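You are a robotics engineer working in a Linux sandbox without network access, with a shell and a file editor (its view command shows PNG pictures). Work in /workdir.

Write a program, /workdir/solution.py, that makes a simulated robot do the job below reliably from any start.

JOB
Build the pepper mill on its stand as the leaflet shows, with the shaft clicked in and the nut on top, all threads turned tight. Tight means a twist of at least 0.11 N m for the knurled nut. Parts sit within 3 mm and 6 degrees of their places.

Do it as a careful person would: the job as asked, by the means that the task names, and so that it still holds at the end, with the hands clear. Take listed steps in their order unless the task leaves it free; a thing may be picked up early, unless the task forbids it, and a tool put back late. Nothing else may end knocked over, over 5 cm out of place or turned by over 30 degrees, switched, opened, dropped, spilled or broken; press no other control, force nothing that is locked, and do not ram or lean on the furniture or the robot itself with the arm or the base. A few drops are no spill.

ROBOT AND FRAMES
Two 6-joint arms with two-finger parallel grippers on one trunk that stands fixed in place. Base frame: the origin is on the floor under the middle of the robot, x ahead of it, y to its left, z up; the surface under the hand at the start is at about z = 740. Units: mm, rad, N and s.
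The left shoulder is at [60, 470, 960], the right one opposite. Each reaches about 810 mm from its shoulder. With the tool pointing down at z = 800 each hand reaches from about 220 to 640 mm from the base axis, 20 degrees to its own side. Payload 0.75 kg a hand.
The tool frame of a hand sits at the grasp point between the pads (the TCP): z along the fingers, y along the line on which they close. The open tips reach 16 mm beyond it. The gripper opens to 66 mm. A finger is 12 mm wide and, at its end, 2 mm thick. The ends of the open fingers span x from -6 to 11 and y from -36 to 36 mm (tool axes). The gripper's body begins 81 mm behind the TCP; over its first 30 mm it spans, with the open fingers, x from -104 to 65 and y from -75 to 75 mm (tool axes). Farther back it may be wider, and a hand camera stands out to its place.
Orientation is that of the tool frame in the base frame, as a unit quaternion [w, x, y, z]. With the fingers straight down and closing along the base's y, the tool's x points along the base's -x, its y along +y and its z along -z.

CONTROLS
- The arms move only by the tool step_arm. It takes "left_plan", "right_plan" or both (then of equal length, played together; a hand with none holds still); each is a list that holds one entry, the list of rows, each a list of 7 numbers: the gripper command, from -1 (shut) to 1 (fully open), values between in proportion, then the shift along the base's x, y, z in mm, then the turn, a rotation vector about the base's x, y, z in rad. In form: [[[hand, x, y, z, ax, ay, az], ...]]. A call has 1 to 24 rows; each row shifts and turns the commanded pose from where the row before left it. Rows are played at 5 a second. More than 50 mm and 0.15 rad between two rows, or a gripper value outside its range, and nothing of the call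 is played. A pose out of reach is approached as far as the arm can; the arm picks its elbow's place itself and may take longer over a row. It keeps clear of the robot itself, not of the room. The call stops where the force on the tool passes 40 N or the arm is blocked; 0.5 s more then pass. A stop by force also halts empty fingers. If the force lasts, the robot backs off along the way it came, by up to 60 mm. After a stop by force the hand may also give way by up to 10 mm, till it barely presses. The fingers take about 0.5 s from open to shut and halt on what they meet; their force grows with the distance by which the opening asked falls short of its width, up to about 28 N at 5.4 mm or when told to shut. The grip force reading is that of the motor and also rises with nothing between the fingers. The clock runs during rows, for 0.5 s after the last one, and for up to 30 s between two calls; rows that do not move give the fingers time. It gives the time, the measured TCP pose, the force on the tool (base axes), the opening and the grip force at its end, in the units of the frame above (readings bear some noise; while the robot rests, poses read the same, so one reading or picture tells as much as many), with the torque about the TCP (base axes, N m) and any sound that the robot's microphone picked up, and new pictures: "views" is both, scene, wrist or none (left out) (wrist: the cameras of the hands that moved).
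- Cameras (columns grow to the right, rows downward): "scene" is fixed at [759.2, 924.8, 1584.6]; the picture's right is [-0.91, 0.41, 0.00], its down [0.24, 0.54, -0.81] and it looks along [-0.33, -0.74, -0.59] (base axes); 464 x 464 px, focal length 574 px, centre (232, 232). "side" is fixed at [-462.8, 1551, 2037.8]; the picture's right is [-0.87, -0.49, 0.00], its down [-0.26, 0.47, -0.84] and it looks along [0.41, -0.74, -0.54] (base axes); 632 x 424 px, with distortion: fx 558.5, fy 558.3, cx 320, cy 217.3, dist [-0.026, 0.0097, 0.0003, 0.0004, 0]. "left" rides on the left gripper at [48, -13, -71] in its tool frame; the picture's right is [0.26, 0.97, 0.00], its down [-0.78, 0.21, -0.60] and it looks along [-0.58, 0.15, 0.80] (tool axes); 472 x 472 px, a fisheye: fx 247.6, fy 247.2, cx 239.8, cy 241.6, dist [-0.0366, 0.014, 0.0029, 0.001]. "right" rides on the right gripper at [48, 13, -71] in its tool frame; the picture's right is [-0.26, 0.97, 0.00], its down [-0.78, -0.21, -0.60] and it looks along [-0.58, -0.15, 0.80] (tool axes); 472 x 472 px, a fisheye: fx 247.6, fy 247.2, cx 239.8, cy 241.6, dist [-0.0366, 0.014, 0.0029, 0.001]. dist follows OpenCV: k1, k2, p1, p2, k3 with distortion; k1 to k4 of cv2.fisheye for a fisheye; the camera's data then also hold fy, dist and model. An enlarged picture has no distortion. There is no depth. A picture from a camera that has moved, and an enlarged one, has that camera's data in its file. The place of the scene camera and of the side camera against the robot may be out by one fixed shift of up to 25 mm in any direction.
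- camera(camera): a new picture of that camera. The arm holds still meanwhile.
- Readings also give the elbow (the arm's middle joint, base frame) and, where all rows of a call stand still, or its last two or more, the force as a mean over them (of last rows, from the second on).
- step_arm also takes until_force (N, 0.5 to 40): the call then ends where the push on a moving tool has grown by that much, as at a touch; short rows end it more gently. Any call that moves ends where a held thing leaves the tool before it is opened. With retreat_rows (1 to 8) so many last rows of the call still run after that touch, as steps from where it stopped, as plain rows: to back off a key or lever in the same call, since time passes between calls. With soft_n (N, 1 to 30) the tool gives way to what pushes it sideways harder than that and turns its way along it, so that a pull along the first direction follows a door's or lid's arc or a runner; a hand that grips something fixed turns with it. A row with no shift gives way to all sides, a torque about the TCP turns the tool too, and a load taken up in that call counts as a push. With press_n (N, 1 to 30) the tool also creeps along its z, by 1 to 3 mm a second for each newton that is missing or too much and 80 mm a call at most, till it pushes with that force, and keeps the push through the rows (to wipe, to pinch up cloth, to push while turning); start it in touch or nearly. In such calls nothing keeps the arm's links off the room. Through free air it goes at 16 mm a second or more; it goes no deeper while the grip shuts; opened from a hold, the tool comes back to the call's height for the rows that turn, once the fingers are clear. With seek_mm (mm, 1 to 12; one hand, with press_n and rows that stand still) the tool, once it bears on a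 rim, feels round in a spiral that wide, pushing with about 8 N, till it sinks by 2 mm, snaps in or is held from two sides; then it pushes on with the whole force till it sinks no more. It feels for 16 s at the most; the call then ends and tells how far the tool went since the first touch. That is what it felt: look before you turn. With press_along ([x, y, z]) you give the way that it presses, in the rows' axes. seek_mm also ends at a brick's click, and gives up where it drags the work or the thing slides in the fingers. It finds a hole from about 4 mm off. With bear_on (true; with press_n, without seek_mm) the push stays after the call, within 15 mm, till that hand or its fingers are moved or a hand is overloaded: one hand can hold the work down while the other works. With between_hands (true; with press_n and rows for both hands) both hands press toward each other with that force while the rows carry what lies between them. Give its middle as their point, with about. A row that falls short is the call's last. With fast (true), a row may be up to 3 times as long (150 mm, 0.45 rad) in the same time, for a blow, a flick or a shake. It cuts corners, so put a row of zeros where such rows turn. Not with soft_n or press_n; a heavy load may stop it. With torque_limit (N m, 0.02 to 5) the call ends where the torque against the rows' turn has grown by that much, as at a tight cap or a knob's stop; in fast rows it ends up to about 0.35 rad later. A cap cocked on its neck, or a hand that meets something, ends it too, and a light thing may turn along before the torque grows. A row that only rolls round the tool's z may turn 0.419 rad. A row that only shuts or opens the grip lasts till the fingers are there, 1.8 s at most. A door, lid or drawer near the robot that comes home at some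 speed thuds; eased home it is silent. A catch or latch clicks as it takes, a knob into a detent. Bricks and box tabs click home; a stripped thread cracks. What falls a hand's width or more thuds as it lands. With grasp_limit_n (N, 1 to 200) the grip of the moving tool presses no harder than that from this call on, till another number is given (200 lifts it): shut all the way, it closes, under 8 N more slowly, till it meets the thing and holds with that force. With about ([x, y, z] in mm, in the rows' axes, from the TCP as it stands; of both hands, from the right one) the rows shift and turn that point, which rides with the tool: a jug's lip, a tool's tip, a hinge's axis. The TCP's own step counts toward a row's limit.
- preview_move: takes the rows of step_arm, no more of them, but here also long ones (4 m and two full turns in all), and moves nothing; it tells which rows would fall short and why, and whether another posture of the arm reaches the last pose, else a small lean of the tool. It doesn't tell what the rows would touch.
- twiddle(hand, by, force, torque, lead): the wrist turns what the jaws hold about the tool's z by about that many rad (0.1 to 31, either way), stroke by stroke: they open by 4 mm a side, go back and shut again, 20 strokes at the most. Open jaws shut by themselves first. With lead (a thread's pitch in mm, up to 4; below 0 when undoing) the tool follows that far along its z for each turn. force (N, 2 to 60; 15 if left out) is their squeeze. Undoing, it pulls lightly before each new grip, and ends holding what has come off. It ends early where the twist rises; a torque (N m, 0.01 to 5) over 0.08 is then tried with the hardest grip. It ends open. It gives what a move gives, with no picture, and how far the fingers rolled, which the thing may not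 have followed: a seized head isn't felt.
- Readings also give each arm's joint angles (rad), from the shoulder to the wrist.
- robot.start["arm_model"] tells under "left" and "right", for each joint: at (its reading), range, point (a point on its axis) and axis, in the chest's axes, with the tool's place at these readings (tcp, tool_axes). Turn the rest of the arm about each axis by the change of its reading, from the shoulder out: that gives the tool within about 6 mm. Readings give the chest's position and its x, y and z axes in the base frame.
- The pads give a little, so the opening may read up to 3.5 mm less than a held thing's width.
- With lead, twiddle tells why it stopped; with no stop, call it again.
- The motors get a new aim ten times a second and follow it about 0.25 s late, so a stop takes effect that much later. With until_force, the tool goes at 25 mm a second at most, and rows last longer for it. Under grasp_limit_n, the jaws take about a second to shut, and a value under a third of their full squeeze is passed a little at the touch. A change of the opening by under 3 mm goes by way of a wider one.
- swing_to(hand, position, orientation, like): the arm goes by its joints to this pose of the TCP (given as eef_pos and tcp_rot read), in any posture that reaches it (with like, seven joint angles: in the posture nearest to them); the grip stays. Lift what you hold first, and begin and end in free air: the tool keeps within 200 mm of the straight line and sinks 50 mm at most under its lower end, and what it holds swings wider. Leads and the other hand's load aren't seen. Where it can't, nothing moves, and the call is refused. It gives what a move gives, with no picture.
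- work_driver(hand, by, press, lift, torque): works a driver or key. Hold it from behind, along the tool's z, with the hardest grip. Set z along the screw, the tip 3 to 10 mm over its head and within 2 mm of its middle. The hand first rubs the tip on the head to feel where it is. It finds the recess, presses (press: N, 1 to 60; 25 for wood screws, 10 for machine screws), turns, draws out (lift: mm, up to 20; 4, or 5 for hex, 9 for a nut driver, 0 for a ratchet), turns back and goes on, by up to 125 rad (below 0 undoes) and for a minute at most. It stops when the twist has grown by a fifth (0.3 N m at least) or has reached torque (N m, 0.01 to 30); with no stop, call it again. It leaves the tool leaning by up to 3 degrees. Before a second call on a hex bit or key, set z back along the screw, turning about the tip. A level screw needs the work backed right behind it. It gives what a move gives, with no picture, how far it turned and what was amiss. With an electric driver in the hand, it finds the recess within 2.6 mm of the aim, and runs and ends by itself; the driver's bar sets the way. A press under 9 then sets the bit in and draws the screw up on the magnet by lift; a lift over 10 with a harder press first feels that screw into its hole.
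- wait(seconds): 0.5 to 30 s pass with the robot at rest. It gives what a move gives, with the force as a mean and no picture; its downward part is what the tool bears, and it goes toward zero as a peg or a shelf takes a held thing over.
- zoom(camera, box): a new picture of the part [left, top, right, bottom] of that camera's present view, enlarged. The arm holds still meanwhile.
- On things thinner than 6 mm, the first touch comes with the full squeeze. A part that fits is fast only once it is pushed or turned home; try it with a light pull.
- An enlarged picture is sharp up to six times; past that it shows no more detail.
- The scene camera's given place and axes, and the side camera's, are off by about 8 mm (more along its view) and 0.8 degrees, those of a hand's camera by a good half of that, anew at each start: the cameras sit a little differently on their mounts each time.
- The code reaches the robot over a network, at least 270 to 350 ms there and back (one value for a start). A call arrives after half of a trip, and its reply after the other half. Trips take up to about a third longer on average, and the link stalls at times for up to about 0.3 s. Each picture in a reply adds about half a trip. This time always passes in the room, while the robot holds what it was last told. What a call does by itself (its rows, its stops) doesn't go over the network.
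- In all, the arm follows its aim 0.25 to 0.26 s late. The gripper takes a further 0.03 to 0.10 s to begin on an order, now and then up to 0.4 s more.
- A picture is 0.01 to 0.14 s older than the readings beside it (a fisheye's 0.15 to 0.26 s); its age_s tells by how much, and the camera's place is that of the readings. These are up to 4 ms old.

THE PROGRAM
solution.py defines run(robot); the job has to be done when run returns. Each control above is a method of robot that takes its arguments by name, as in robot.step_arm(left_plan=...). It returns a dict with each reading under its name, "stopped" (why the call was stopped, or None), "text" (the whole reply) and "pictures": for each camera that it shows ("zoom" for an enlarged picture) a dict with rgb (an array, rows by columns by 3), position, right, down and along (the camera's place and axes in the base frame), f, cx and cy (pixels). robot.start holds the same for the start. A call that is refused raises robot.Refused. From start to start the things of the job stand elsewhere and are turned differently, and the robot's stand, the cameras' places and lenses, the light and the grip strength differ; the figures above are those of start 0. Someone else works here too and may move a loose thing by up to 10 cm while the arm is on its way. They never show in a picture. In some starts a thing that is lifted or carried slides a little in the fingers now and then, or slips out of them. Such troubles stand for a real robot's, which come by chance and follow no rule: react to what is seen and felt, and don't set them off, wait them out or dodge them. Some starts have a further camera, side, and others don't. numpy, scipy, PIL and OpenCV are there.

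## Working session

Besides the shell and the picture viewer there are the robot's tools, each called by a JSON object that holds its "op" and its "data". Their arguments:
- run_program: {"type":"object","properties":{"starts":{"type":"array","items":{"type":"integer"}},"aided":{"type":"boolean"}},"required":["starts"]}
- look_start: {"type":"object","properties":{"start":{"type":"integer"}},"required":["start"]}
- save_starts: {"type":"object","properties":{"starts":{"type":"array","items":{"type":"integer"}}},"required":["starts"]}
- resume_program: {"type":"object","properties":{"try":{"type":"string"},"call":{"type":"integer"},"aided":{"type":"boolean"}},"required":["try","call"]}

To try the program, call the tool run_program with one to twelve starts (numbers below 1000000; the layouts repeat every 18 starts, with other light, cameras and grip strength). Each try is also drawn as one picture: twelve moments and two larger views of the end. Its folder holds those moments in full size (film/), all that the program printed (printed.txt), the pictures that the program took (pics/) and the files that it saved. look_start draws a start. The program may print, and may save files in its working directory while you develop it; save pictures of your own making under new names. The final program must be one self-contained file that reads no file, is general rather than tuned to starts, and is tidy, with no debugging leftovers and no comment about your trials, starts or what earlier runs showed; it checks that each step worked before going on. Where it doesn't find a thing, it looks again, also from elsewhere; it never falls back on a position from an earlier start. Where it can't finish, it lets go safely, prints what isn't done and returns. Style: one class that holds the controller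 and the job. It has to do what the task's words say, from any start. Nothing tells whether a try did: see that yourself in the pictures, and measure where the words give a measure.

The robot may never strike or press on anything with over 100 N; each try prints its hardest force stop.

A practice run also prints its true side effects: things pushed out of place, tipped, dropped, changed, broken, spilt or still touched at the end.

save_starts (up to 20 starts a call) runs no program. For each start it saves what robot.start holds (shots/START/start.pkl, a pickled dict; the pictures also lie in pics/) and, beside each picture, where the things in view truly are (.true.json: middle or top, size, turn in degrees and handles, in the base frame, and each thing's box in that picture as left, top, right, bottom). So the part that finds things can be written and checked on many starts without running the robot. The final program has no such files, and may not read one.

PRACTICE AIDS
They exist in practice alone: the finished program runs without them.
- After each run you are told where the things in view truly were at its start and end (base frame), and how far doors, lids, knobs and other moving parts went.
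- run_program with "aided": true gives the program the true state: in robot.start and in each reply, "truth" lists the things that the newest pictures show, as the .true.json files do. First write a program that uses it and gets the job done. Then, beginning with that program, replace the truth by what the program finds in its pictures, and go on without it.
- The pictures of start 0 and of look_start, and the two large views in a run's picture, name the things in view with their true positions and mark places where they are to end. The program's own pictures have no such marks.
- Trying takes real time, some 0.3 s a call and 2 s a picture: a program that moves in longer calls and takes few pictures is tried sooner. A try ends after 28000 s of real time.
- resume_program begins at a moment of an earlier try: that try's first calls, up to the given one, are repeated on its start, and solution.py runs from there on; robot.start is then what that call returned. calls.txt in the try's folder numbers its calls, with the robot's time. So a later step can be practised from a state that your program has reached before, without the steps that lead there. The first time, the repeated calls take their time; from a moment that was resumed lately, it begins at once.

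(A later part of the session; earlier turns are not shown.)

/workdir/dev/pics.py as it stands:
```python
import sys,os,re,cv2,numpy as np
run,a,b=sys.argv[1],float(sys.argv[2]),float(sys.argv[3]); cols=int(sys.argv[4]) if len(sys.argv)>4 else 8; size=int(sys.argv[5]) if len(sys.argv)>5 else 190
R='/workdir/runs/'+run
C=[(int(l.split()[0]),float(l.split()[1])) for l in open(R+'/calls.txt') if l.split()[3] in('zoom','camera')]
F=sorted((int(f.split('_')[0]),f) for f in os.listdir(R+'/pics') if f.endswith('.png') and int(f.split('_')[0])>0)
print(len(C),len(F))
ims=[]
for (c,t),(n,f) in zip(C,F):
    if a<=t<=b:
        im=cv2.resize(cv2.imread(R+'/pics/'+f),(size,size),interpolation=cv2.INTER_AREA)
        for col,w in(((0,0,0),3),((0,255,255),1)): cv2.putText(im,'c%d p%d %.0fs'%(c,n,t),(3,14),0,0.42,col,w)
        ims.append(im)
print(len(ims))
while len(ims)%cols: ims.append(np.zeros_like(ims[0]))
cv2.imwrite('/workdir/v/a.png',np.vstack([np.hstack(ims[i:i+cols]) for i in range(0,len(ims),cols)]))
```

```bash
cd /workdir && for d in runs/038_*; do echo "== $d"; tail -n 40 $d/printed.txt; done
```

```text
== runs/038_start57
The shaft is on after 269 s.
The ring is on after 338 s.
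The spring is on after 415 s.
The foot is on after 510 s.
The band is on after 582 s.
The waist is on after 653 s.
The window is on after 726 s.
The shoulder is on after 806 s.
The bush is on after 893 s.
The plate is on after 969 s.
The head is on after 1048 s.
The nut is on after 1137 s.
The mill is built, its nut is tight and its shaft is clicked in.
== runs/038_start58
The shaft is on after 248 s.
The ring is on after 372 s.
The spring is on after 446 s.
The foot is on after 508 s.
The band is on after 575 s.
The waist is on after 638 s.
The window is on after 701 s.
The shoulder is on after 757 s.
The bush is on after 838 s.
The plate is on after 911 s.
The head is on after 1002 s.
The nut is on after 1073 s.
The mill is built, its nut is tight and its shaft is clicked in.
== runs/038_start59
The shaft is on after 605 s.
The ring is on after 668 s.
The spring is on after 742 s.
The foot is on after 816 s.
The band is on after 900 s.
The waist is on after 969 s.
The window is on after 1042 s.
The shoulder is on after 1120 s.
The bush is on after 1199 s.
The plate is on after 1271 s.
The head is on after 1341 s.
Setback with the nut: the nut has slipped out of the fingers.
The nut is on after 1549 s.
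The mill is built, its nut is tight and its shaft is clicked in.
== runs/038_start65
The shaft is on after 241 s.
The ring is on after 308 s.
The spring is on after 486 s.
The foot is on after 562 s.
The band is on after 632 s.
The waist is on after 726 s.
The window is on after 808 s.
The shoulder is on after 875 s.
The bush is on after 971 s.
The plate is on after 1064 s.
The head is on after 1138 s.
The nut is on after 1204 s.
The mill is built, its nut is tight and its shaft is clicked in.
== runs/038_start70
The shaft is on after 259 s.
The ring is on after 320 s.
The spring is on after 383 s.
The foot is on after 464 s.
The band is on after 528 s.
The waist is on after 601 s.
The window is on after 676 s.
Setback with the shoulder: the shoulder is no longer there.
The shoulder is on after 767 s.
The bush is on after 853 s.
The plate is on after 938 s.
The head is on after 1012 s.
The nut is on after 1087 s.
The mill is built, its nut is tight and its shaft is clicked in.
== runs/038_start72
The shaft is on after 206 s.
The ring is on after 273 s.
The spring is on after 345 s.
The foot is on after 464 s.
The band is on after 540 s.
The waist is on after 608 s.
The window is on after 724 s.
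The shoulder is on after 851 s.
The bush is on after 921 s.
The plate is on after 991 s.
The head is on after 1064 s.
The nut is on after 1126 s.
The mill is built, its nut is tight and its shaft is clicked in.
== runs/038_start79
The shaft is on after 412 s.
The ring is on after 481 s.
The spring is on after 554 s.
The foot is on after 621 s.
The band is on after 708 s.
The waist is on after 772 s.
The window is on after 839 s.
The shoulder is on after 900 s.
The bush is on after 1013 s.
The plate is on after 1090 s.
The head is on after 1158 s.
The nut is on after 1226 s.
The mill is built, its nut is tight and its shaft is clicked in.
== runs/038_start80
The shaft is on after 226 s.
The ring is on after 284 s.
The spring is on after 349 s.
The foot is on after 427 s.
The band is on after 520 s.
The waist is on after 598 s.
The window is on after 670 s.
The shoulder is on after 733 s.
The bush is on after 820 s.
The plate is on after 882 s.
The head is on after 950 s.
The nut is on after 1068 s.
The mill is built, its nut is tight and its shaft is clicked in.
== runs/038_start91
The shaft is on after 204 s.
The ring is on after 264 s.
The spring is on after 327 s.
The foot is on after 397 s.
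The band is on after 474 s.
The waist is on after 550 s.
The window is on after 625 s.
The shoulder is on after 689 s.
The bush is on after 760 s.
The plate is on after 843 s.
The head is on after 918 s.
The nut is on after 978 s.
Setback in tightening: the shaft is not clicked in.
The nut is on after 1346 s.
The mill is built, its nut is tight and its shaft is clicked in.
== runs/038_start92
The shaft is on after 237 s.
The ring is on after 300 s.
The spring is on after 386 s.
The foot is on after 468 s.
The band is on after 536 s.
The waist is on after 611 s.
The window is on after 697 s.
The shoulder is on after 766 s.
The bush is on after 857 s.
The plate is on after 942 s.
The head is on after 1029 s.
The nut is on after 1099 s.
The mill is built, its nut is tight and its shaft is clicked in.
```

```bash
cd /workdir && sed -n 1,620p solution.py
```

```text
"""Builds the pepper mill with two soft arms and their hand cameras.

Lengths are in mm. A pose is a 4 x 4 matrix in the base frame.
"""
import contextlib
import itertools
import re
from types import SimpleNamespace

import cv2
import numpy as np
from scipy import ndimage
from scipy.optimize import linear_sum_assignment
from scipy.spatial import ConvexHull
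from scipy.spatial.transform import Rotation

HANDS = ("left", "right")
OTHER = {"left": "right", "right": "left"}
SIDE = {"left": -1.0, "right": 1.0}
UP = np.array([0.0, 0.0, 1.0])

cv2.setNumThreads(1)

# ------------------------------------------------------------------ geometry


def unit(v):
    v = np.asarray(v, float)
    return v / (np.linalg.norm(v, axis=-1, keepdims=True) + 1e-12)


def pose(place=(0, 0, 0), turn=(0, 0, 0)):
    """The pose with this place and this rotation vector."""
    out = np.eye(4)
    out[:3, :3] = cv2.Rodrigues(np.array(turn, float))[0]
    out[:3, 3] = place
    return out


def turn_of(frame):
    return Rotation.from_matrix(frame[..., :3, :3]).as_rotvec()


def spin(axis, angle):
    """Turns about a coordinate axis, one for each angle."""
    angle = np.asarray(angle, float)
    out = np.zeros(angle.shape + (4, 4)) + np.eye(4)
    i, j = (axis + 1) % 3, (axis + 2) % 3
    out[..., i, i] = out[..., j, j] = np.cos(angle)
    out[..., j, i] = np.sin(angle)
    out[..., i, j] = -np.sin(angle)
    return out


def shift(x=0.0, y=0.0, z=0.0):
    out = np.eye(4)
    out[:3, 3] = x, y, z
    return out


def inverse(frame):
    return np.linalg.inv(frame)


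def apply(frame, points):
    return np.asarray(points, float) @ np.swapaxes(frame[..., :3, :3], -1, -2) + (
        frame[..., None, :3, 3] if frame.ndim > 2 else frame[:3, 3])


def nudged(frame, step):
    """The frame shifted by step[:3] and turned about its own origin by step[3:]."""
    out = pose(turn=step[3:]) @ frame
    out[:3, 3] = frame[:3, 3] + step[:3]
    return out


def gap(start, end):
    """The step that nudges start to end."""
    return np.r_[end[:3, 3] - start[:3, 3], turn_of(end @ inverse(start))]


def between(start, end, count):
    step = gap(start, end)
    return np.array([nudged(start, step * k / count) for k in range(1, count + 1)])


def lean_of(frame):
    return np.degrees(np.arccos(np.clip(frame[2, 2], -1, 1)))


def levelled(frame, height):
    """The frame laid flat at this height."""
    return shift(*frame[:2, 3], height) @ spin(2, np.arctan2(frame[1, 0], frame[0, 0]))


def wrap(angle, period=2 * np.pi):
    return (angle + period / 2) % period - period / 2


def skew(v):
    return np.cross(np.eye(3), v[..., None, :])


def hand_turn(heading, lean, camera_on_top=True):
    """Fingers down, then leant by so many degrees toward the heading (rad)."""
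    down = spin(2, heading) @ spin(1, np.pi - np.radians(lean))
    return down @ spin(2, np.pi) if camera_on_top else down


# ------------------------------------------------------------------ the arms

UPPER_ARM = np.array([59.55, 0.0, 300.0])
FOREARM = 300.0
HAND_LENGTH = 199.7
JOINT_LOW = np.array([-3.054, -1.815, 0.035, -3.054, -1.832, -3.054])
JOINT_HIGH = np.array([3.054, 1.221, 3.106, 3.054, 2.199, 3.054])
MAX_OPENING = 66.0


def shoulder_of(hand):
    return np.array([60.0, -470.0 * SIDE[hand], 960.0])


def links(hand, q):
    """Frames of the upper arm, the forearm, the wrist and the tool."""
    q = np.asarray(q, float)
    side = SIDE[hand]
    upper = shift(*shoulder_of(hand)) @ spin(2, side * q[..., 0]) @ spin(1, q[..., 1])
    fore = upper @ shift(*UPPER_ARM) @ spin(1, q[..., 2])
    wrist = fore @ shift(z=FOREARM) @ spin(2, side * q[..., 3]) @ spin(1, q[..., 4])
    return upper, fore, wrist, wrist @ spin(2, side * q[..., 5]) @ shift(z=HAND_LENGTH)


def forward(hand, q):
    return links(hand, q)[3]


def solve_joints(hand, tool, flip):
    """Joint angles for tool poses, with the wrist bent as flip (1 or -1) says; NaN out of reach."""
    side, length = SIDE[hand], np.linalg.norm(UPPER_ARM)
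    crank = np.arctan2(UPPER_ARM[0], UPPER_ARM[2])
    wrist = tool[..., :3, 3] - tool[..., :3, 2] * HAND_LENGTH - shoulder_of(hand)
    cosine = ((wrist ** 2).sum(-1) - length ** 2 - FOREARM ** 2) / (2 * length * FOREARM)
    elbow = np.arccos(np.where(np.abs(cosine) < 1, cosine, np.nan))
    lift = np.arctan2(np.hypot(wrist[..., 0], wrist[..., 1]), wrist[..., 2])
    lift = lift - np.arctan2(FOREARM * np.sin(elbow), length + FOREARM * np.cos(elbow))
    yaw = np.arctan2(wrist[..., 1], wrist[..., 0])
    rest = spin(1, -lift - elbow) @ spin(2, -yaw) @ tool
    return np.stack([
        side * yaw, lift - crank, elbow + crank,
        side * np.arctan2(flip * rest[..., 1, 2], flip * rest[..., 0, 2]),
        flip * np.arccos(np.clip(rest[..., 2, 2], -1, 1)),
        side * np.arctan2(flip * rest[..., 2, 1], -flip * rest[..., 2, 0])], -1)


def within_range(q, margin=0.08):
    return ((q > JOINT_LOW + margin) & (q < JOINT_HIGH - margin)).all(-1)


def loads(hand, q):
    """The lever of the hand's weight about each joint, in units of 100 mm."""
    upper, fore, wrist, tool = links(hand, q)
    weight = tool[..., :3, 3] - 100 * tool[..., :3, 2] - 30 * tool[..., :3, 0]
    hinges = [(upper, 1), (fore, 1), (fore, 2), (wrist, 1), (tool, 2)]
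    levers = [np.cross(weight - f[..., :3, 3], f[..., :3, k])[..., 2] / 100 for f, k in hinges]
    return np.stack([0 * levers[0]] + levers, -1) * [1, 1, 1, SIDE[hand], 1, SIDE[hand]]


def dead_band(hand, q):
    """Middle and half width of the range in which each joint rests beside its command."""
    load = loads(hand, q)
    middle = load * [0, 4.4, 2.2, 2.0, 2.0, 2.0]
    half = np.abs(load) * [0, 3.9, 1.9, 0, 0, 0] + [2.3, 0, 0, 2.8, 4.0, 3.0]
    return middle / 1000, half / 1000


# ------------------------------------------------------------------ cameras


def camera_frame(picture):
    frame = np.eye(4)
    u, _, v = np.linalg.svd(np.stack([picture[k] for k in ("right", "down", "along")], 1))
    frame[:3, :3] = u @ v
    frame[:3, 3] = picture["position"]
    return frame


def fisheye_radius(angle, dist):
    return angle * (1 + sum(k * angle ** (2 * n + 2) for n, k in enumerate(dist)))


def project(view, points):
    """Pixels (column, row) of points in the base frame."""
    frame = view["frame"]
    local = (np.asarray(points, float) - frame[:3, 3]) @ frame[:3, :3]
    if view.get("model") == "fisheye":
        off = np.linalg.norm(local[..., :2], axis=-1, keepdims=True) + 1e-9
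        angle = np.minimum(np.arctan2(off, local[..., 2:]), 1.5)
        flat = local[..., :2] / off * fisheye_radius(angle, view["dist"])
    else:
        flat = local[..., :2] / np.maximum(local[..., 2:], 1e-3)
    return flat * [view["f"], view.get("fy", view["f"])] + [view["cx"] - 0.5, view["cy"] - 0.5]


def bearings(view, pixels):
    """Unit rays through pixels, in the camera's axes."""
    flat = np.asarray(pixels, float) - [view["cx"] - 0.5, view["cy"] - 0.5]
    flat = flat / [view["f"], view.get("fy", view["f"])]
    if view.get("model") != "fisheye":
        return unit(np.concatenate([flat, np.ones_like(flat[..., :1])], -1))
    radius = np.linalg.norm(flat, axis=-1, keepdims=True) + 1e-9
    angle = radius
    for _ in range(6):
        angle = angle * radius / fisheye_radius(angle, view["dist"])
    return np.concatenate([flat / radius * np.sin(angle), np.cos(angle)], -1)


def sample(image, pixels):
    """The image's values at pixels (an array of rows by columns by 2)."""
    return cv2.remap(image, pixels.astype(np.float32), None, cv2.INTER_LINEAR,
                     borderMode=cv2.BORDER_REPLICATE)


# ------------------------------------------------------------------ self-calibration

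# An arm's errors: six joint zeros, the bend of five joints under load, the camera's mount.
ERROR_SPREAD = np.r_[np.radians([1, 1, 1, 3, 3, 3]), np.radians([0.05, 0.05, 0.1, 0.1, 0.1]),
                     4, 4, 4, np.radians([0.5, 0.5, 0.5])]


def true_joints(hand, q, errors):
    return q + errors[:6] + loads(hand, q) * np.r_[0, errors[6:11]]


def true_camera(view, errors):
    """Where a hand's camera was for this view, given the errors of its arm."""
    hand, q = view["hand"], view["q"]
    tool = forward(hand, true_joints(hand, q, errors))
    return tool @ nudged(inverse(forward(hand, q)) @ view["read"], errors[11:])


def feature_tracks(views):
    """Rows of (view, point, ray in the camera's axes) for spots that several views show."""
    sift, matcher = cv2.SIFT_create(900, contrastThreshold=0.012), cv2.BFMatcher()
    rays, marks = [], []
    for view in views:
        spots, mark = sift.detectAndCompute(cv2.cvtColor(view["rgb"], cv2.COLOR_RGB2GRAY), view["free"])
        rays.append(bearings(view, np.array([s.pt for s in spots]) - 0.25))
        marks.append(np.sqrt(mark / mark.sum(1, keepdims=True)))
    group = {}

    def root(key):
        while group.setdefault(key, key) != key:
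            key = group[key]
        return key

    for i, j in itertools.combinations(range(len(views)), 2):
        first, second = views[i]["read"], views[j]["read"]
        pairs = np.array([(a.queryIdx, a.trainIdx) for a, b in matcher.knnMatch(marks[i], marks[j], 2)
                          if a.distance < 0.8 * b.distance], int).reshape(-1, 2)
        a, b = rays[i][pairs[:, 0]], rays[j][pairs[:, 1]]
        normal = unit(np.cross(second[:3, 3] - first[:3, 3], a @ first[:3, :3].T))
        near = np.abs((normal * (b @ second[:3, :3].T)).sum(1)) < 0.2
        if near.sum() < 14:
            continue
        a, b = a[near], b[near]
        good = cv2.findEssentialMat(a[:, :2] / a[:, 2:], b[:, :2] / b[:, 2:], np.eye(3),
                                    cv2.USAC_DEFAULT, 0.999, 0.003)[1]
        if good is not None and good.sum() >= 12:
            for u, v in pairs[near][good[:, 0] > 0]:
                group[root((i, u))] = root((j, v))
    tracks = {}
    for key in list(group):
        tracks.setdefault(root(key), []).append(key)
    tracks = [t for t in tracks.values() if len({i for i, _ in t}) == len(t)]
    return np.array([(i, n, *rays[i][u]) for n, t in enumerate(tracks) for i, u in t]).reshape(-1, 5)


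def adjust_arms(views, tracks):
    """Both arms' errors, by bundle adjustment."""
    seen, point = tracks[:, 0].astype(int), tracks[:, 1].astype(int)
    size, count = len(ERROR_SPREAD), point.max() + 1
    spread = np.tile(ERROR_SPREAD, 2)
    errors = np.zeros(2 * size)

    def per_point(values):
        total = np.zeros((count,) + values.shape[1:])
        np.add.at(total, point, values)
        return total

    weight = np.ones(len(tracks))
    for tolerance in (0.05, 0.03, 0.02, 0.012, 0.008, 0.005, 0.004, 0.003, 0.002, 0.002, 0.002):
        frames, slopes = np.zeros((len(views), 4, 4)), np.zeros((len(views), 6, 2 * size))
        for n, view in enumerate(views):
            own = HANDS.index(view["hand"]) * size + np.arange(size)
            frames[n] = true_camera(view, errors[own])
            for k, change in zip(own, np.diag(ERROR_SPREAD) * 0.01):
                slopes[n, :, k] = gap(frames[n], true_camera(view, errors[own] + change)) * 100
        eyes = frames[seen, :3, 3]
        rays = np.einsum("nij,nj->ni", frames[seen, :3, :3], tracks[:, 2:])
        across = np.eye(3) - rays[:, :, None] * rays[:, None, :]
        reach = np.full(len(tracks), 500.0)
        for _ in range(3):
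            pull = across * (weight / reach ** 2 + 1e-14)[:, None, None]
            points = np.linalg.solve(per_point(pull) + 1e-16 * np.eye(3), per_point(pull @ eyes[:, :, None]))[..., 0]
            reach = np.maximum(np.linalg.norm(points[point] - eyes, axis=1), 100)
            miss = unit(points[point] - eyes) - rays
            weight = 1 / (1 + (miss ** 2).sum(1) / tolerance ** 2) ** 2
        by_point = across / reach[:, None, None]
        by_error = -by_point @ slopes[seen, :3] + skew(rays) @ slopes[seen, 3:]
        trust = (weight / max(tolerance, 0.003) ** 2)[:, None, None]
        own = np.linalg.inv(per_point(by_point @ by_point * trust) + 1e-8 * np.eye(3))
        mixed = per_point(by_point @ by_error * trust)
        reduced = by_error - by_point @ (own @ mixed)[point]
        reduced, rest = [(x * np.sqrt(trust)).reshape(len(tracks) * 3, -1) for x in (reduced, miss[:, :, None])]
        normal = reduced.T @ reduced + np.eye(2 * size)
        errors -= spread * np.linalg.solve(normal, reduced.T @ rest[:, 0] + errors / spread)
    return dict(zip(HANDS, errors.reshape(2, size)))


# ------------------------------------------------------------------ shapes and their edges

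GRAIN = 0.25
RING = np.linspace(0, 2 * np.pi, 64, endpoint=False)


# A finger's corners, from its pad outward: as the room that it needs, and as the camera sees it.
FINGER = np.array([(x, y, z) for z, *xs, thick in ((16.5, -3.3, 9.8, 3.5), (-62, -20, 29, 26))
                   for x in xs for y in (0, thick)])
FINGER_PLANES = np.unique(ConvexHull([(-2.3, 0, 16.3), (9.6, 0, 16.3), (-2.3, 1.8, 16.3), (9.6, 1.8, 16.3),
                                      (-19.5, 2.5, -62), (28, 11, -62), (-19.5, 32, -62), (28, 32, -62)]
                                     ).equations.round(4), axis=0)


def revolved(r, z, angle):
    return np.stack(np.broadcast_arrays(r * np.cos(angle), r * np.sin(angle), z), -1)


def square(width, z, depth=None):
    """The corners of a closed level rectangle round the axis."""
    x, y = width / 2, (depth or width) / 2
    return [(x, y, z), (-x, y, z), (-x, -y, z), (x, -y, z), (x, y, z)]


def solid(outline, wires=(), plain=(), clear=False):
    """A turned part from its half section (r, z; counter-clockwise), with straight edges (wires) added.

    Sides of the section listed in plain hide what lies behind them but show no edge of their own.
    """
    outline = np.reshape(outline, (-1, 2)).astype(float)
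    sides = np.roll(outline, -1, 0) - outline
    normals = unit(sides[:, ::-1] * [1, -1])
    sharp = (normals * np.roll(normals, 1, 0)).sum(1) < 0.82
    blended = unit(normals + np.roll(normals, 1, 0))
    skin = []
    for k, side in enumerate(sides):
        if k not in plain and max(outline[k, 0], outline[k, 0] + side[0]) > 0:
            ends = [normals[k] if sharp[n] else blended[n] for n in (k, (k + 1) % len(sides))]
            spacing = np.clip(outline[:, 0].max() / 10, 0.6, 2)
            share = np.linspace(0, 1, int(np.linalg.norm(side) / spacing) + 2)[:, None]
            skin.append(np.hstack([outline[k] + share * side, unit(ends[0] * (1 - share) + ends[1] * share),
                                   k + 0 * share]))
    edges, tangents = [np.zeros((0, 3))], [np.zeros((0, 3))]
    for k, (r, z) in enumerate(outline):
        if sharp[k] and r > 0 and not {k, (k - 1) % len(sides)} & set(plain):
            around = RING[::1 if r > 9 else 2]
            edges.append(revolved(r, z, around))
            tangents.append(revolved(1, 0, around + np.pi / 2))
    for wire in wires:
        for a, b in itertools.pairwise(np.array(wire, float)):
            count = int(np.clip(np.linalg.norm(b - a) / 1.2, 2, 40))
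            edges.append(a + (b - a) * np.linspace(0.12, 0.88, count)[:, None])
            tangents.append(np.tile(unit(b - a), (count, 1)))
    radius, height = outline.max(0)
    section = np.zeros((int(height / GRAIN) + 6, int(radius / GRAIN) + 4), np.uint8)
    cv2.fillPoly(section, [np.round((outline / GRAIN + [0, 2]) * 16).astype(np.int32)], 1, shift=4)
    section = cv2.erode(section, np.ones((5, 5))).astype(bool) & (not clear)
    return SimpleNamespace(outline=outline, radius=radius, height=height, section=section, wired=len(wires) > 0,
                           skin=np.vstack(skin + [np.zeros((0, 5))]), edges=np.vstack(edges),
                           tangents=np.vstack(tangents))


def hidden_by(shape, frame, points, eye):
    """Which points the shape hides from the eye."""
    local, eye = apply(inverse(frame), points), apply(inverse(frame), eye)
    rays = unit(eye - local)
    top = (shape.height * (rays[:, 2] > 0) - local[:, 2]) / (rays[:, 2] + 1e-9)
    flat = (rays[:, :2] ** 2).sum(1) + 1e-9
    nearest = -(local[:, :2] * rays[:, :2]).sum(1) / flat
    chord = np.sqrt(np.maximum(nearest ** 2 - ((local[:, :2] ** 2).sum(1) - shape.radius ** 2) / flat, 0))
    first = np.maximum.reduce([nearest - chord, top - shape.height / (np.abs(rays[:, 2]) + 1e-9), 0 * top + 0.6])
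    last = np.maximum(np.minimum(nearest + chord, top), first)
    steps = first[:, None] + (last - first)[:, None] * np.linspace(0, 1, 28) ** 1.5
    x, y, z = (local[:, k, None] + rays[:, k, None] * steps for k in range(3))
    rows, columns = shape.section.shape
    return shape.section[np.clip(z / GRAIN + 2.5, 0, rows - 1).astype(int),
                         np.minimum(np.sqrt(x * x + y * y) / GRAIN + 0.5, columns - 1).astype(int)].any(1)


def behind_fingers(view, points):
    """Which points the fingers of the hand that took the view hide."""
    back = inverse(view["tool"])
    local, eye = apply(back, points), apply(back, view["frame"][:3, 3])
    hidden = np.zeros(local.shape[:-1], bool)
    for side in (1, -1):
        normals = FINGER_PLANES[:, :3] * [1, side, 1]
        levels = FINGER_PLANES[:, 3] - FINGER_PLANES[:, 1] * (view["opening"] / 2 + 0.5 + 0.8 * side)
        near, far = normals @ eye + levels, local @ normals.T + levels
        cut = near / (near - far + 1e-9)
        hidden |= np.where(far < near, cut, 0).max(-1) < np.where(far >= near, cut, 1).min(-1).clip(max=1)
    return hidden


def in_picture(view, pixels, border=3):
    return ((pixels > border) & (pixels < np.array(view["rgb"].shape[1::-1]) - 1 - border)).all(-1)


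def in_sight(view, points):
    """Which points the view shows, clear of the fingers and of what they hold."""
    flat = np.reshape(points, (-1, 3))
    clear = in_picture(view, project(view, flat)) & ~behind_fingers(view, flat)
    clear &= np.linalg.norm(flat - view["frame"][:3, 3], axis=1) > 45
    for shape, frame in view.get("blockers", ()):
        clear &= ~hidden_by(shape, frame, flat, view["frame"][:3, 3])
    return clear.reshape(np.shape(points)[:-1])


def free_pixels(view):
    """A mask of the pixels that show the room and not the hand."""
    rows, columns = view["rgb"].shape[:2]
    rays = bearings(view, np.dstack(np.meshgrid(np.arange(2, columns, 4), np.arange(2, rows, 4))))
    points = apply(view["frame"], rays * 300)
    free = ~behind_fingers(view, points) & (apply(inverse(view["tool"]), points)[..., 2] > 0) & (rays[..., 2] > 0.45)
    return cv2.resize(cv2.erode(free.astype(np.uint8), np.ones((7, 7))), (columns, rows),
                      interpolation=cv2.INTER_NEAREST)


def contour(shape, eye):
    """Points where the shape's skin turns away from the eye, and their tangents, in its own frame."""
    r, z, out, up, side = shape.skin.T
    distance, bearing = np.hypot(eye[0], eye[1]) + 1e-6, np.arctan2(eye[1], eye[0])
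    level = up * (eye[2] - z) - out * r
    cosine = -level / (out * distance + 1e-9)
    rows = np.flatnonzero(np.abs(cosine) < 1)
    facing = level[:, None] + out[:, None] * distance * np.cos(RING)
    k, n = np.nonzero((facing[:-1] * facing[1:] < 0) & (side[:-1] == side[1:])[:, None])
    share = (facing[k, n] / (facing[k, n] - facing[k + 1, n]))[:, None]
    spots = np.vstack([shape.skin[rows], shape.skin[rows], shape.skin[k] * (1 - share) + shape.skin[k + 1] * share])
    angles = bearing + np.r_[np.arccos(cosine[rows]), -np.arccos(cosine[rows]), RING[n]]
    points = revolved(spots[:, 0], spots[:, 1], angles)
    return points, unit(np.cross(revolved(spots[:, 2], spots[:, 3], angles), eye - points))


def visible_edges(shape, frame, view):
    """The edges that the view should show: points (base frame), their pixels and their normals there."""
    eye = view["frame"][:3, 3]
    points, tangents = contour(shape, apply(inverse(frame), eye))
    points = apply(frame, np.vstack([points, shape.edges]))
    tangents = np.vstack([tangents, shape.tangents]) @ frame[:3, :3].T
    keep = in_sight(view, points) & (np.abs((unit(points - eye) * tangents).sum(1)) < 0.97)
    keep[keep] = ~hidden_by(shape, frame, points[keep], eye)
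    points, pixels = points[keep], project(view, points[keep])
    along = unit(project(view, points + 0.05 * tangents[keep]) - pixels)
    return points, pixels, along[:, ::-1] * [1, -1]


# ------------------------------------------------------------------ fitting shapes to pictures


def redrawn(view, key, draw, factor=1.0):
    """The view with its picture changed by draw, and scaled by the factor."""
    if key not in view:
        view[key] = {k: v for k, v in view.items() if isinstance(k, str) and k not in ("slopes", "maps")}
        view[key].update({k: view[k] * factor for k in ("f", "fy", "cx", "cy") if k in view}, rgb=draw(view["rgb"]))
    return view[key]


def shrunk(view, point, size):
    """The view at about so many mm a pixel at this point."""
    factor = 2 ** (round(3 * np.log2(pixel_size(view, point) / size)) / 3)
    return view if factor > 0.75 else redrawn(view, ("shrunk", factor), lambda rgb: cv2.resize(
        rgb, None, fx=factor, fy=factor, interpolation=cv2.INTER_AREA), factor)


def slopes_of(view):
    """The colour gradients of a view, in hundredths of what counts as a faint edge."""
    if "slopes" not in view:
        tone = cv2.GaussianBlur(np.log(view["rgb"].astype(np.float32) + 30), (0, 0), 1.0)
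        slopes = [cv2.Sobel(tone, -1, n, 1 - n) for n in (1, 0)]
        faint = 2.5 * np.median(np.sqrt(sum((s * s).sum(-1) for s in slopes))) + 0.03
        view["slopes"] = [(s * (100 / faint)).astype(np.int16) for s in slopes]
    return view["slopes"]


def edge_strength(by_x, by_y, nx, ny):
    """How strongly the gradients speak for an edge with this normal; 1 for a faint one."""
    power = ((by_x * nx + by_y * ny) ** 2).sum(-1) - 2 * ((by_y * nx - by_x * ny) ** 2).sum(-1)
    return np.maximum(power, 0) / 10000


def edge_pull(view, pixels, normals, reach):
    """For each edge point, how far along its normal (pixels) the picture's edge lies, and how surely."""
    steps = np.arange(-int(2.5 * reach) - 2, int(2.5 * reach) + 3)
    spots = pixels[:, None] + steps[:, None] * normals[:, None]
    power = edge_strength(*(sample(s, spots) for s in slopes_of(view)), *normals.T[:, :, None, None])
    before, here, after = (np.sqrt(power[:, k:power.shape[1] - 2 + k]) for k in range(3))
    peak = (here > before) & (here >= after)
    offset = steps[1:-1] + peak * (after - before) / (4 * here - 2 * before - 2 * after + 1e-6)
    weight = peak * here ** 2 / (1 + here ** 2) * np.exp(-0.5 * (offset / reach) ** 2)
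    sure = weight.max(1)
    weight = weight * np.sqrt(here)
    return (weight * offset).sum(1) / (weight.sum(1) + 1e-9), sure


def pixel_size(view, point):
    return np.linalg.norm(point - view["frame"][:3, 3], axis=-1) / view["f"]


def fit(shape, frame, views, prior=None, reaches=(1.6, 1.2, 0.9, 0.7, 0.5, 0.4, 0.3, 0.3), slack=0.002):
    """Moves the frame till the shape's edges lie on those of the views, whose aim may be out by slack (rad).

    The prior gives, for a frame, its misfits in units of their tolerance. The search reaches so many mm,
    round by round. Gives the frame and the share of its edges that the views bear out.
    """
    probes = np.diag([0.05, 0.05, 0.05, 0.002, 0.002, 0.002])
    stiffness = np.repeat([1 / (slack * view["f"]) ** 2 for view in views], 2)
    aims, shares = np.zeros(len(stiffness)), []
    for reach in reaches:
        normal, pull = np.diag(np.r_[0.01, 0.01, 0.01, 8, 8, 8, stiffness]), np.r_[np.zeros(6), -stiffness * aims]
        moves = np.array([nudged(frame, probe) for probe in probes])
        shares = []
        for n, view in enumerate(views):
            points, pixels, normals = visible_edges(shape, frame, view)
            if len(points) < 12:
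                continue
            size = pixel_size(view, points.mean(0))
            offset, sure = edge_pull(view, pixels + aims[2 * n:2 * n + 2], normals, max(reach / size, 0.9))
            slope = np.zeros((len(points), len(pull)))
            moved = project(view, apply(moves @ inverse(frame), points)) - pixels
            slope[:, :6] = (moved * normals).sum(-1).T / np.diag(probes)
            slope[:, 6 + 2 * n:8 + 2 * n] = normals
            weight = sure * min(1, 60 / len(points)) / (0.2 + (0.15 / size) ** 2)
            normal += slope.T @ (slope * weight[:, None])
            pull += 1.4 * slope.T @ (weight * offset)
            shares.append(sure)
        if prior is not None:
            misfit = np.atleast_1d(prior(frame))
            slope = (np.array([np.atleast_1d(prior(move)) for move in moves]) - misfit).T / np.diag(probes)
            normal[:6, :6] += slope.T @ slope
            pull[:6] -= slope.T @ misfit
        step = np.linalg.solve(normal, pull)
        frame, aims = nudged(frame, step[:6]), aims + step[6:]
    return frame, float(np.concatenate(shares).mean()) if shares else 0.0


def edge_maps(view):
    """For eight directions of the normal, how surely (in per cent) each pixel lies on such an edge."""
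    if "maps" not in view:
        maps = []
        for angle in np.arange(8, dtype=np.float32) * np.float32(np.pi / 8):
            power = edge_strength(*slopes_of(view), np.cos(angle), np.sin(angle))
            strength = power / (0.6 + power)
            maps.append(strength - 0.8 * cv2.GaussianBlur(strength, (0, 0), 6))
        view["maps"] = np.rint(100 * np.array(maps)).astype(np.int8)
    return view["maps"]


def sweep(shape, frame, views, shifts, doubt=30):
    """How well the views bear out the shape's edges at each of these shifts of the frame.

    So many edge points (doubt) are counted as missing, so that a pose that shows more edges wins.
    """
    total, count = np.zeros(len(shifts)), 0
    for view in views:
        points, pixels, normals = visible_edges(shape, frame, view)
        if len(points) == 0:
            continue
        middle = points.mean(0)
        moved = np.rint(project(view, middle + shifts) - project(view, middle)).astype(np.int32)
        pixels, maps = np.rint(pixels).astype(np.int32), edge_maps(view)
        layer = np.rint(np.arctan2(normals[:, 1], normals[:, 0]) * 8 / np.pi).astype(np.int32) % 8
        rows, columns = maps.shape[1:]
        start = np.unique((layer * rows + pixels[:, 1]) * columns + pixels[:, 0])
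        some = start[::len(start) // 110 + 1, None]
        total += maps.take(some + (moved[:, 1] * columns + moved[:, 0]), mode="clip").mean(0) * len(start)
        count += len(start)
    return total / (count + doubt) / 100


# ------------------------------------------------------------------ the parts

TABLE = 740.0
BOARD = 10.0
STAND = 22.0
SOCKET = [16.7, 5, 20.8, 5, 20.8, 0]
ROD = 5.2


def spigot(z):
    return [20.3, z, 20.3, z + 4, 19.3, z + 5, 16.7, z + 5]


SHAPES = {
    "stand": solid([0, 0, 89, 0, 89, 22, 0, 22], [square(15.2, 22), square(138.5, 22, 108.5)], (0, 1, 2), True),
    "shaft": solid([0, 0, 7, 0, 7, 10, 26, 10, 26, 14, 9, 14, 6.5, 28, 2.6, 28, 2.6, 205, 2.5, 205, 2.5, 219,
                    1.6, 220, 0, 220],
                   [[(x, y, z), (x, y, z + 35)] for x, y, _ in square(ROD, 0)[:4] for z in range(30, 205, 35)]
                   + [square(ROD, 205)], (1, 6, 7, 8)),
    "ring": solid([9.5, 0.9, 12, 0, 13.5, 0, 16, 0.9, 16, 13.1, 13.5, 14, 12, 14, 9.5, 13.1]),
    "spring": solid([4.5, 0.5, 5.9, 0.5, 5.9, 20.3, 4.5, 20.3]),
    "foot": solid([16.7, 0, 27.8, 0, 28.2, 4, 28.2, 25, 27.4, 32, 25.7, 35, 23.7, 36] + spigot(36)),
    "band": solid(SOCKET + [26, 0, 27.3, 2.5, 27.8, 7, 27.3, 11, 25.8, 13.6] + spigot(14)),
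    "waist": solid(SOCKET + [26.6, 0, 23.4, 10, 22.3, 22.5, 23.1, 35, 25.7, 45] + spigot(45)),
    "window": solid(SOCKET + [26.8, 0, 26.8, 24, 20.3, 24, 20.3, 29, 16.7, 29], clear=True),
    "shoulder": solid(SOCKET + [26.7, 0, 27.7, 5, 28.1, 10, 27.5, 18, 25.4, 26, 23.2, 29, 21.3, 30, 17.7, 30,
                                16.7, 29]),
    "bush": solid([4.1, 0, 15.6, 0, 15.6, 8, 19.5, 8, 19.5, 15.3, 18, 16, 4.1, 16]),
    "plate": solid([2.8, 0, 13, 0, 13, 3, 7, 3, 7, 11.6, 5.5, 12, 2.8, 12], [square(5.7, 12), square(5.7, 0)], (6,)),
    "head": solid([4, 24, 6.7, 20.2, 20, 20.2, 20, 0, 23.2, 0, 24.5, 4.5, 26.9, 12, 27.9, 19, 27.2, 27.5, 24.6, 34,
                   20.6, 40, 12.8, 44.3, 9, 46, 4, 46]),
```

```bash
cd /workdir && python3 dev/pics.py 038_start65 455 500 4 380 && cp v/a.png v/c65.png && python3 dev/pics.py 038_start70 305 390 6 250 && cp v/a.png v/c70.png; ls runs/038_start91; head -5 runs/038_start91/calls.txt
```

```text
174 174
4
162 162
11
calls.txt
film
film.png
pics
printed.txt
solution.py
1 0.9 s step_arm
2 2.5 s swing_to
3 4.1 s swing_to
4 5.1 s step_arm
5 6.5 s swing_to
```

View /workdir/v/c65.png

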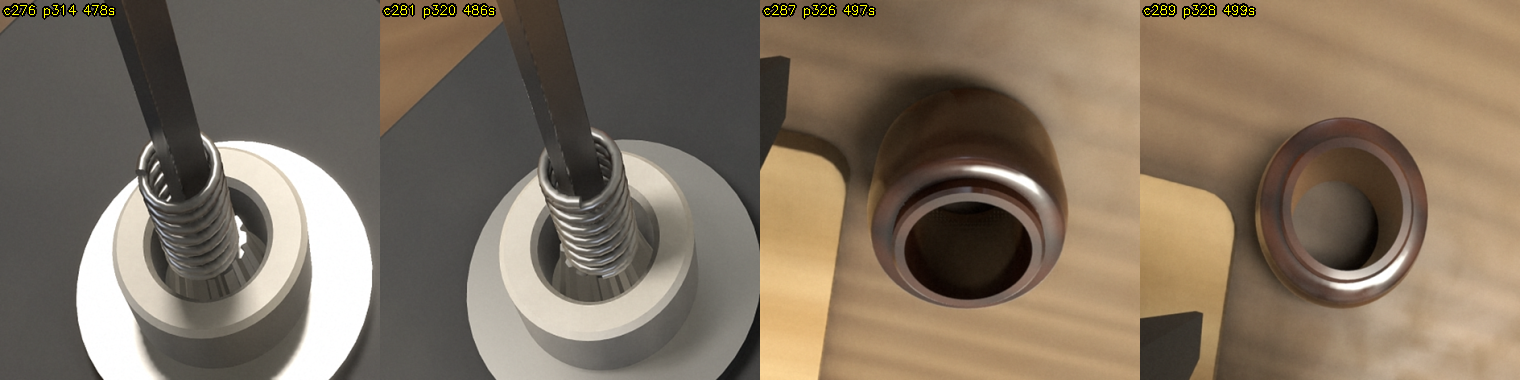

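View /workdir/v/c70.png

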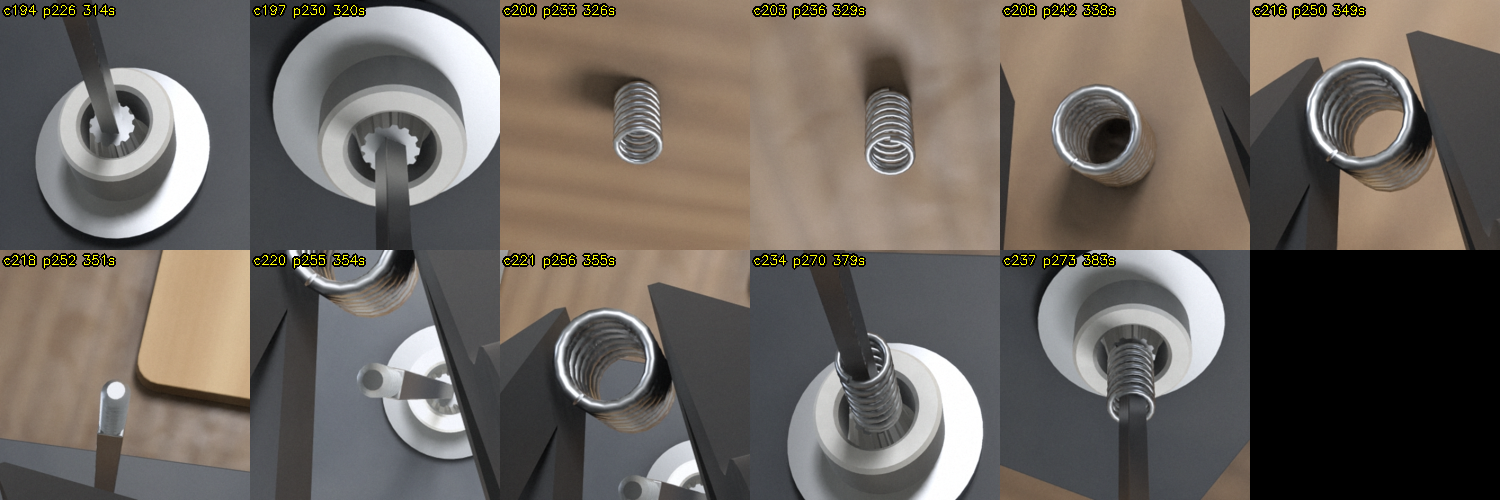

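```bash
cd /workdir && grep -n "def tighten\|def screw\|def click\|def press\|twiddle\|snap\|click" solution.py
```

```text
1311:        self.clicked = False
1322:        for sound in re.findall(r"\b(snap|pop)\b", reply["text"]):
1323:            self.clicked = sound == "snap"
2075:    def press(self, seat):
2076:        """Pushes the held part down on its seat, harder each time, till the shaft has clicked in."""
2078:            if not self.clicked:
2080:        return self.clicked
2140:        if name == "shaft" and self.clicked:
2201:    def screw(self, hand, grips, height):
2230:    def tighten(self):
2243:    def press_mill(self, hand, grip):
2244:        """Presses on top of the nut with the shut fingertips, so that the shaft is clicked in at the end."""
2252:                if self.clicked and depth > 3:
2255:            if self.clicked:
2257:        raise RuntimeError("the shaft is not clicked in")
2348:            print("The mill is built, its nut is tight and its shaft is clicked in.")
```

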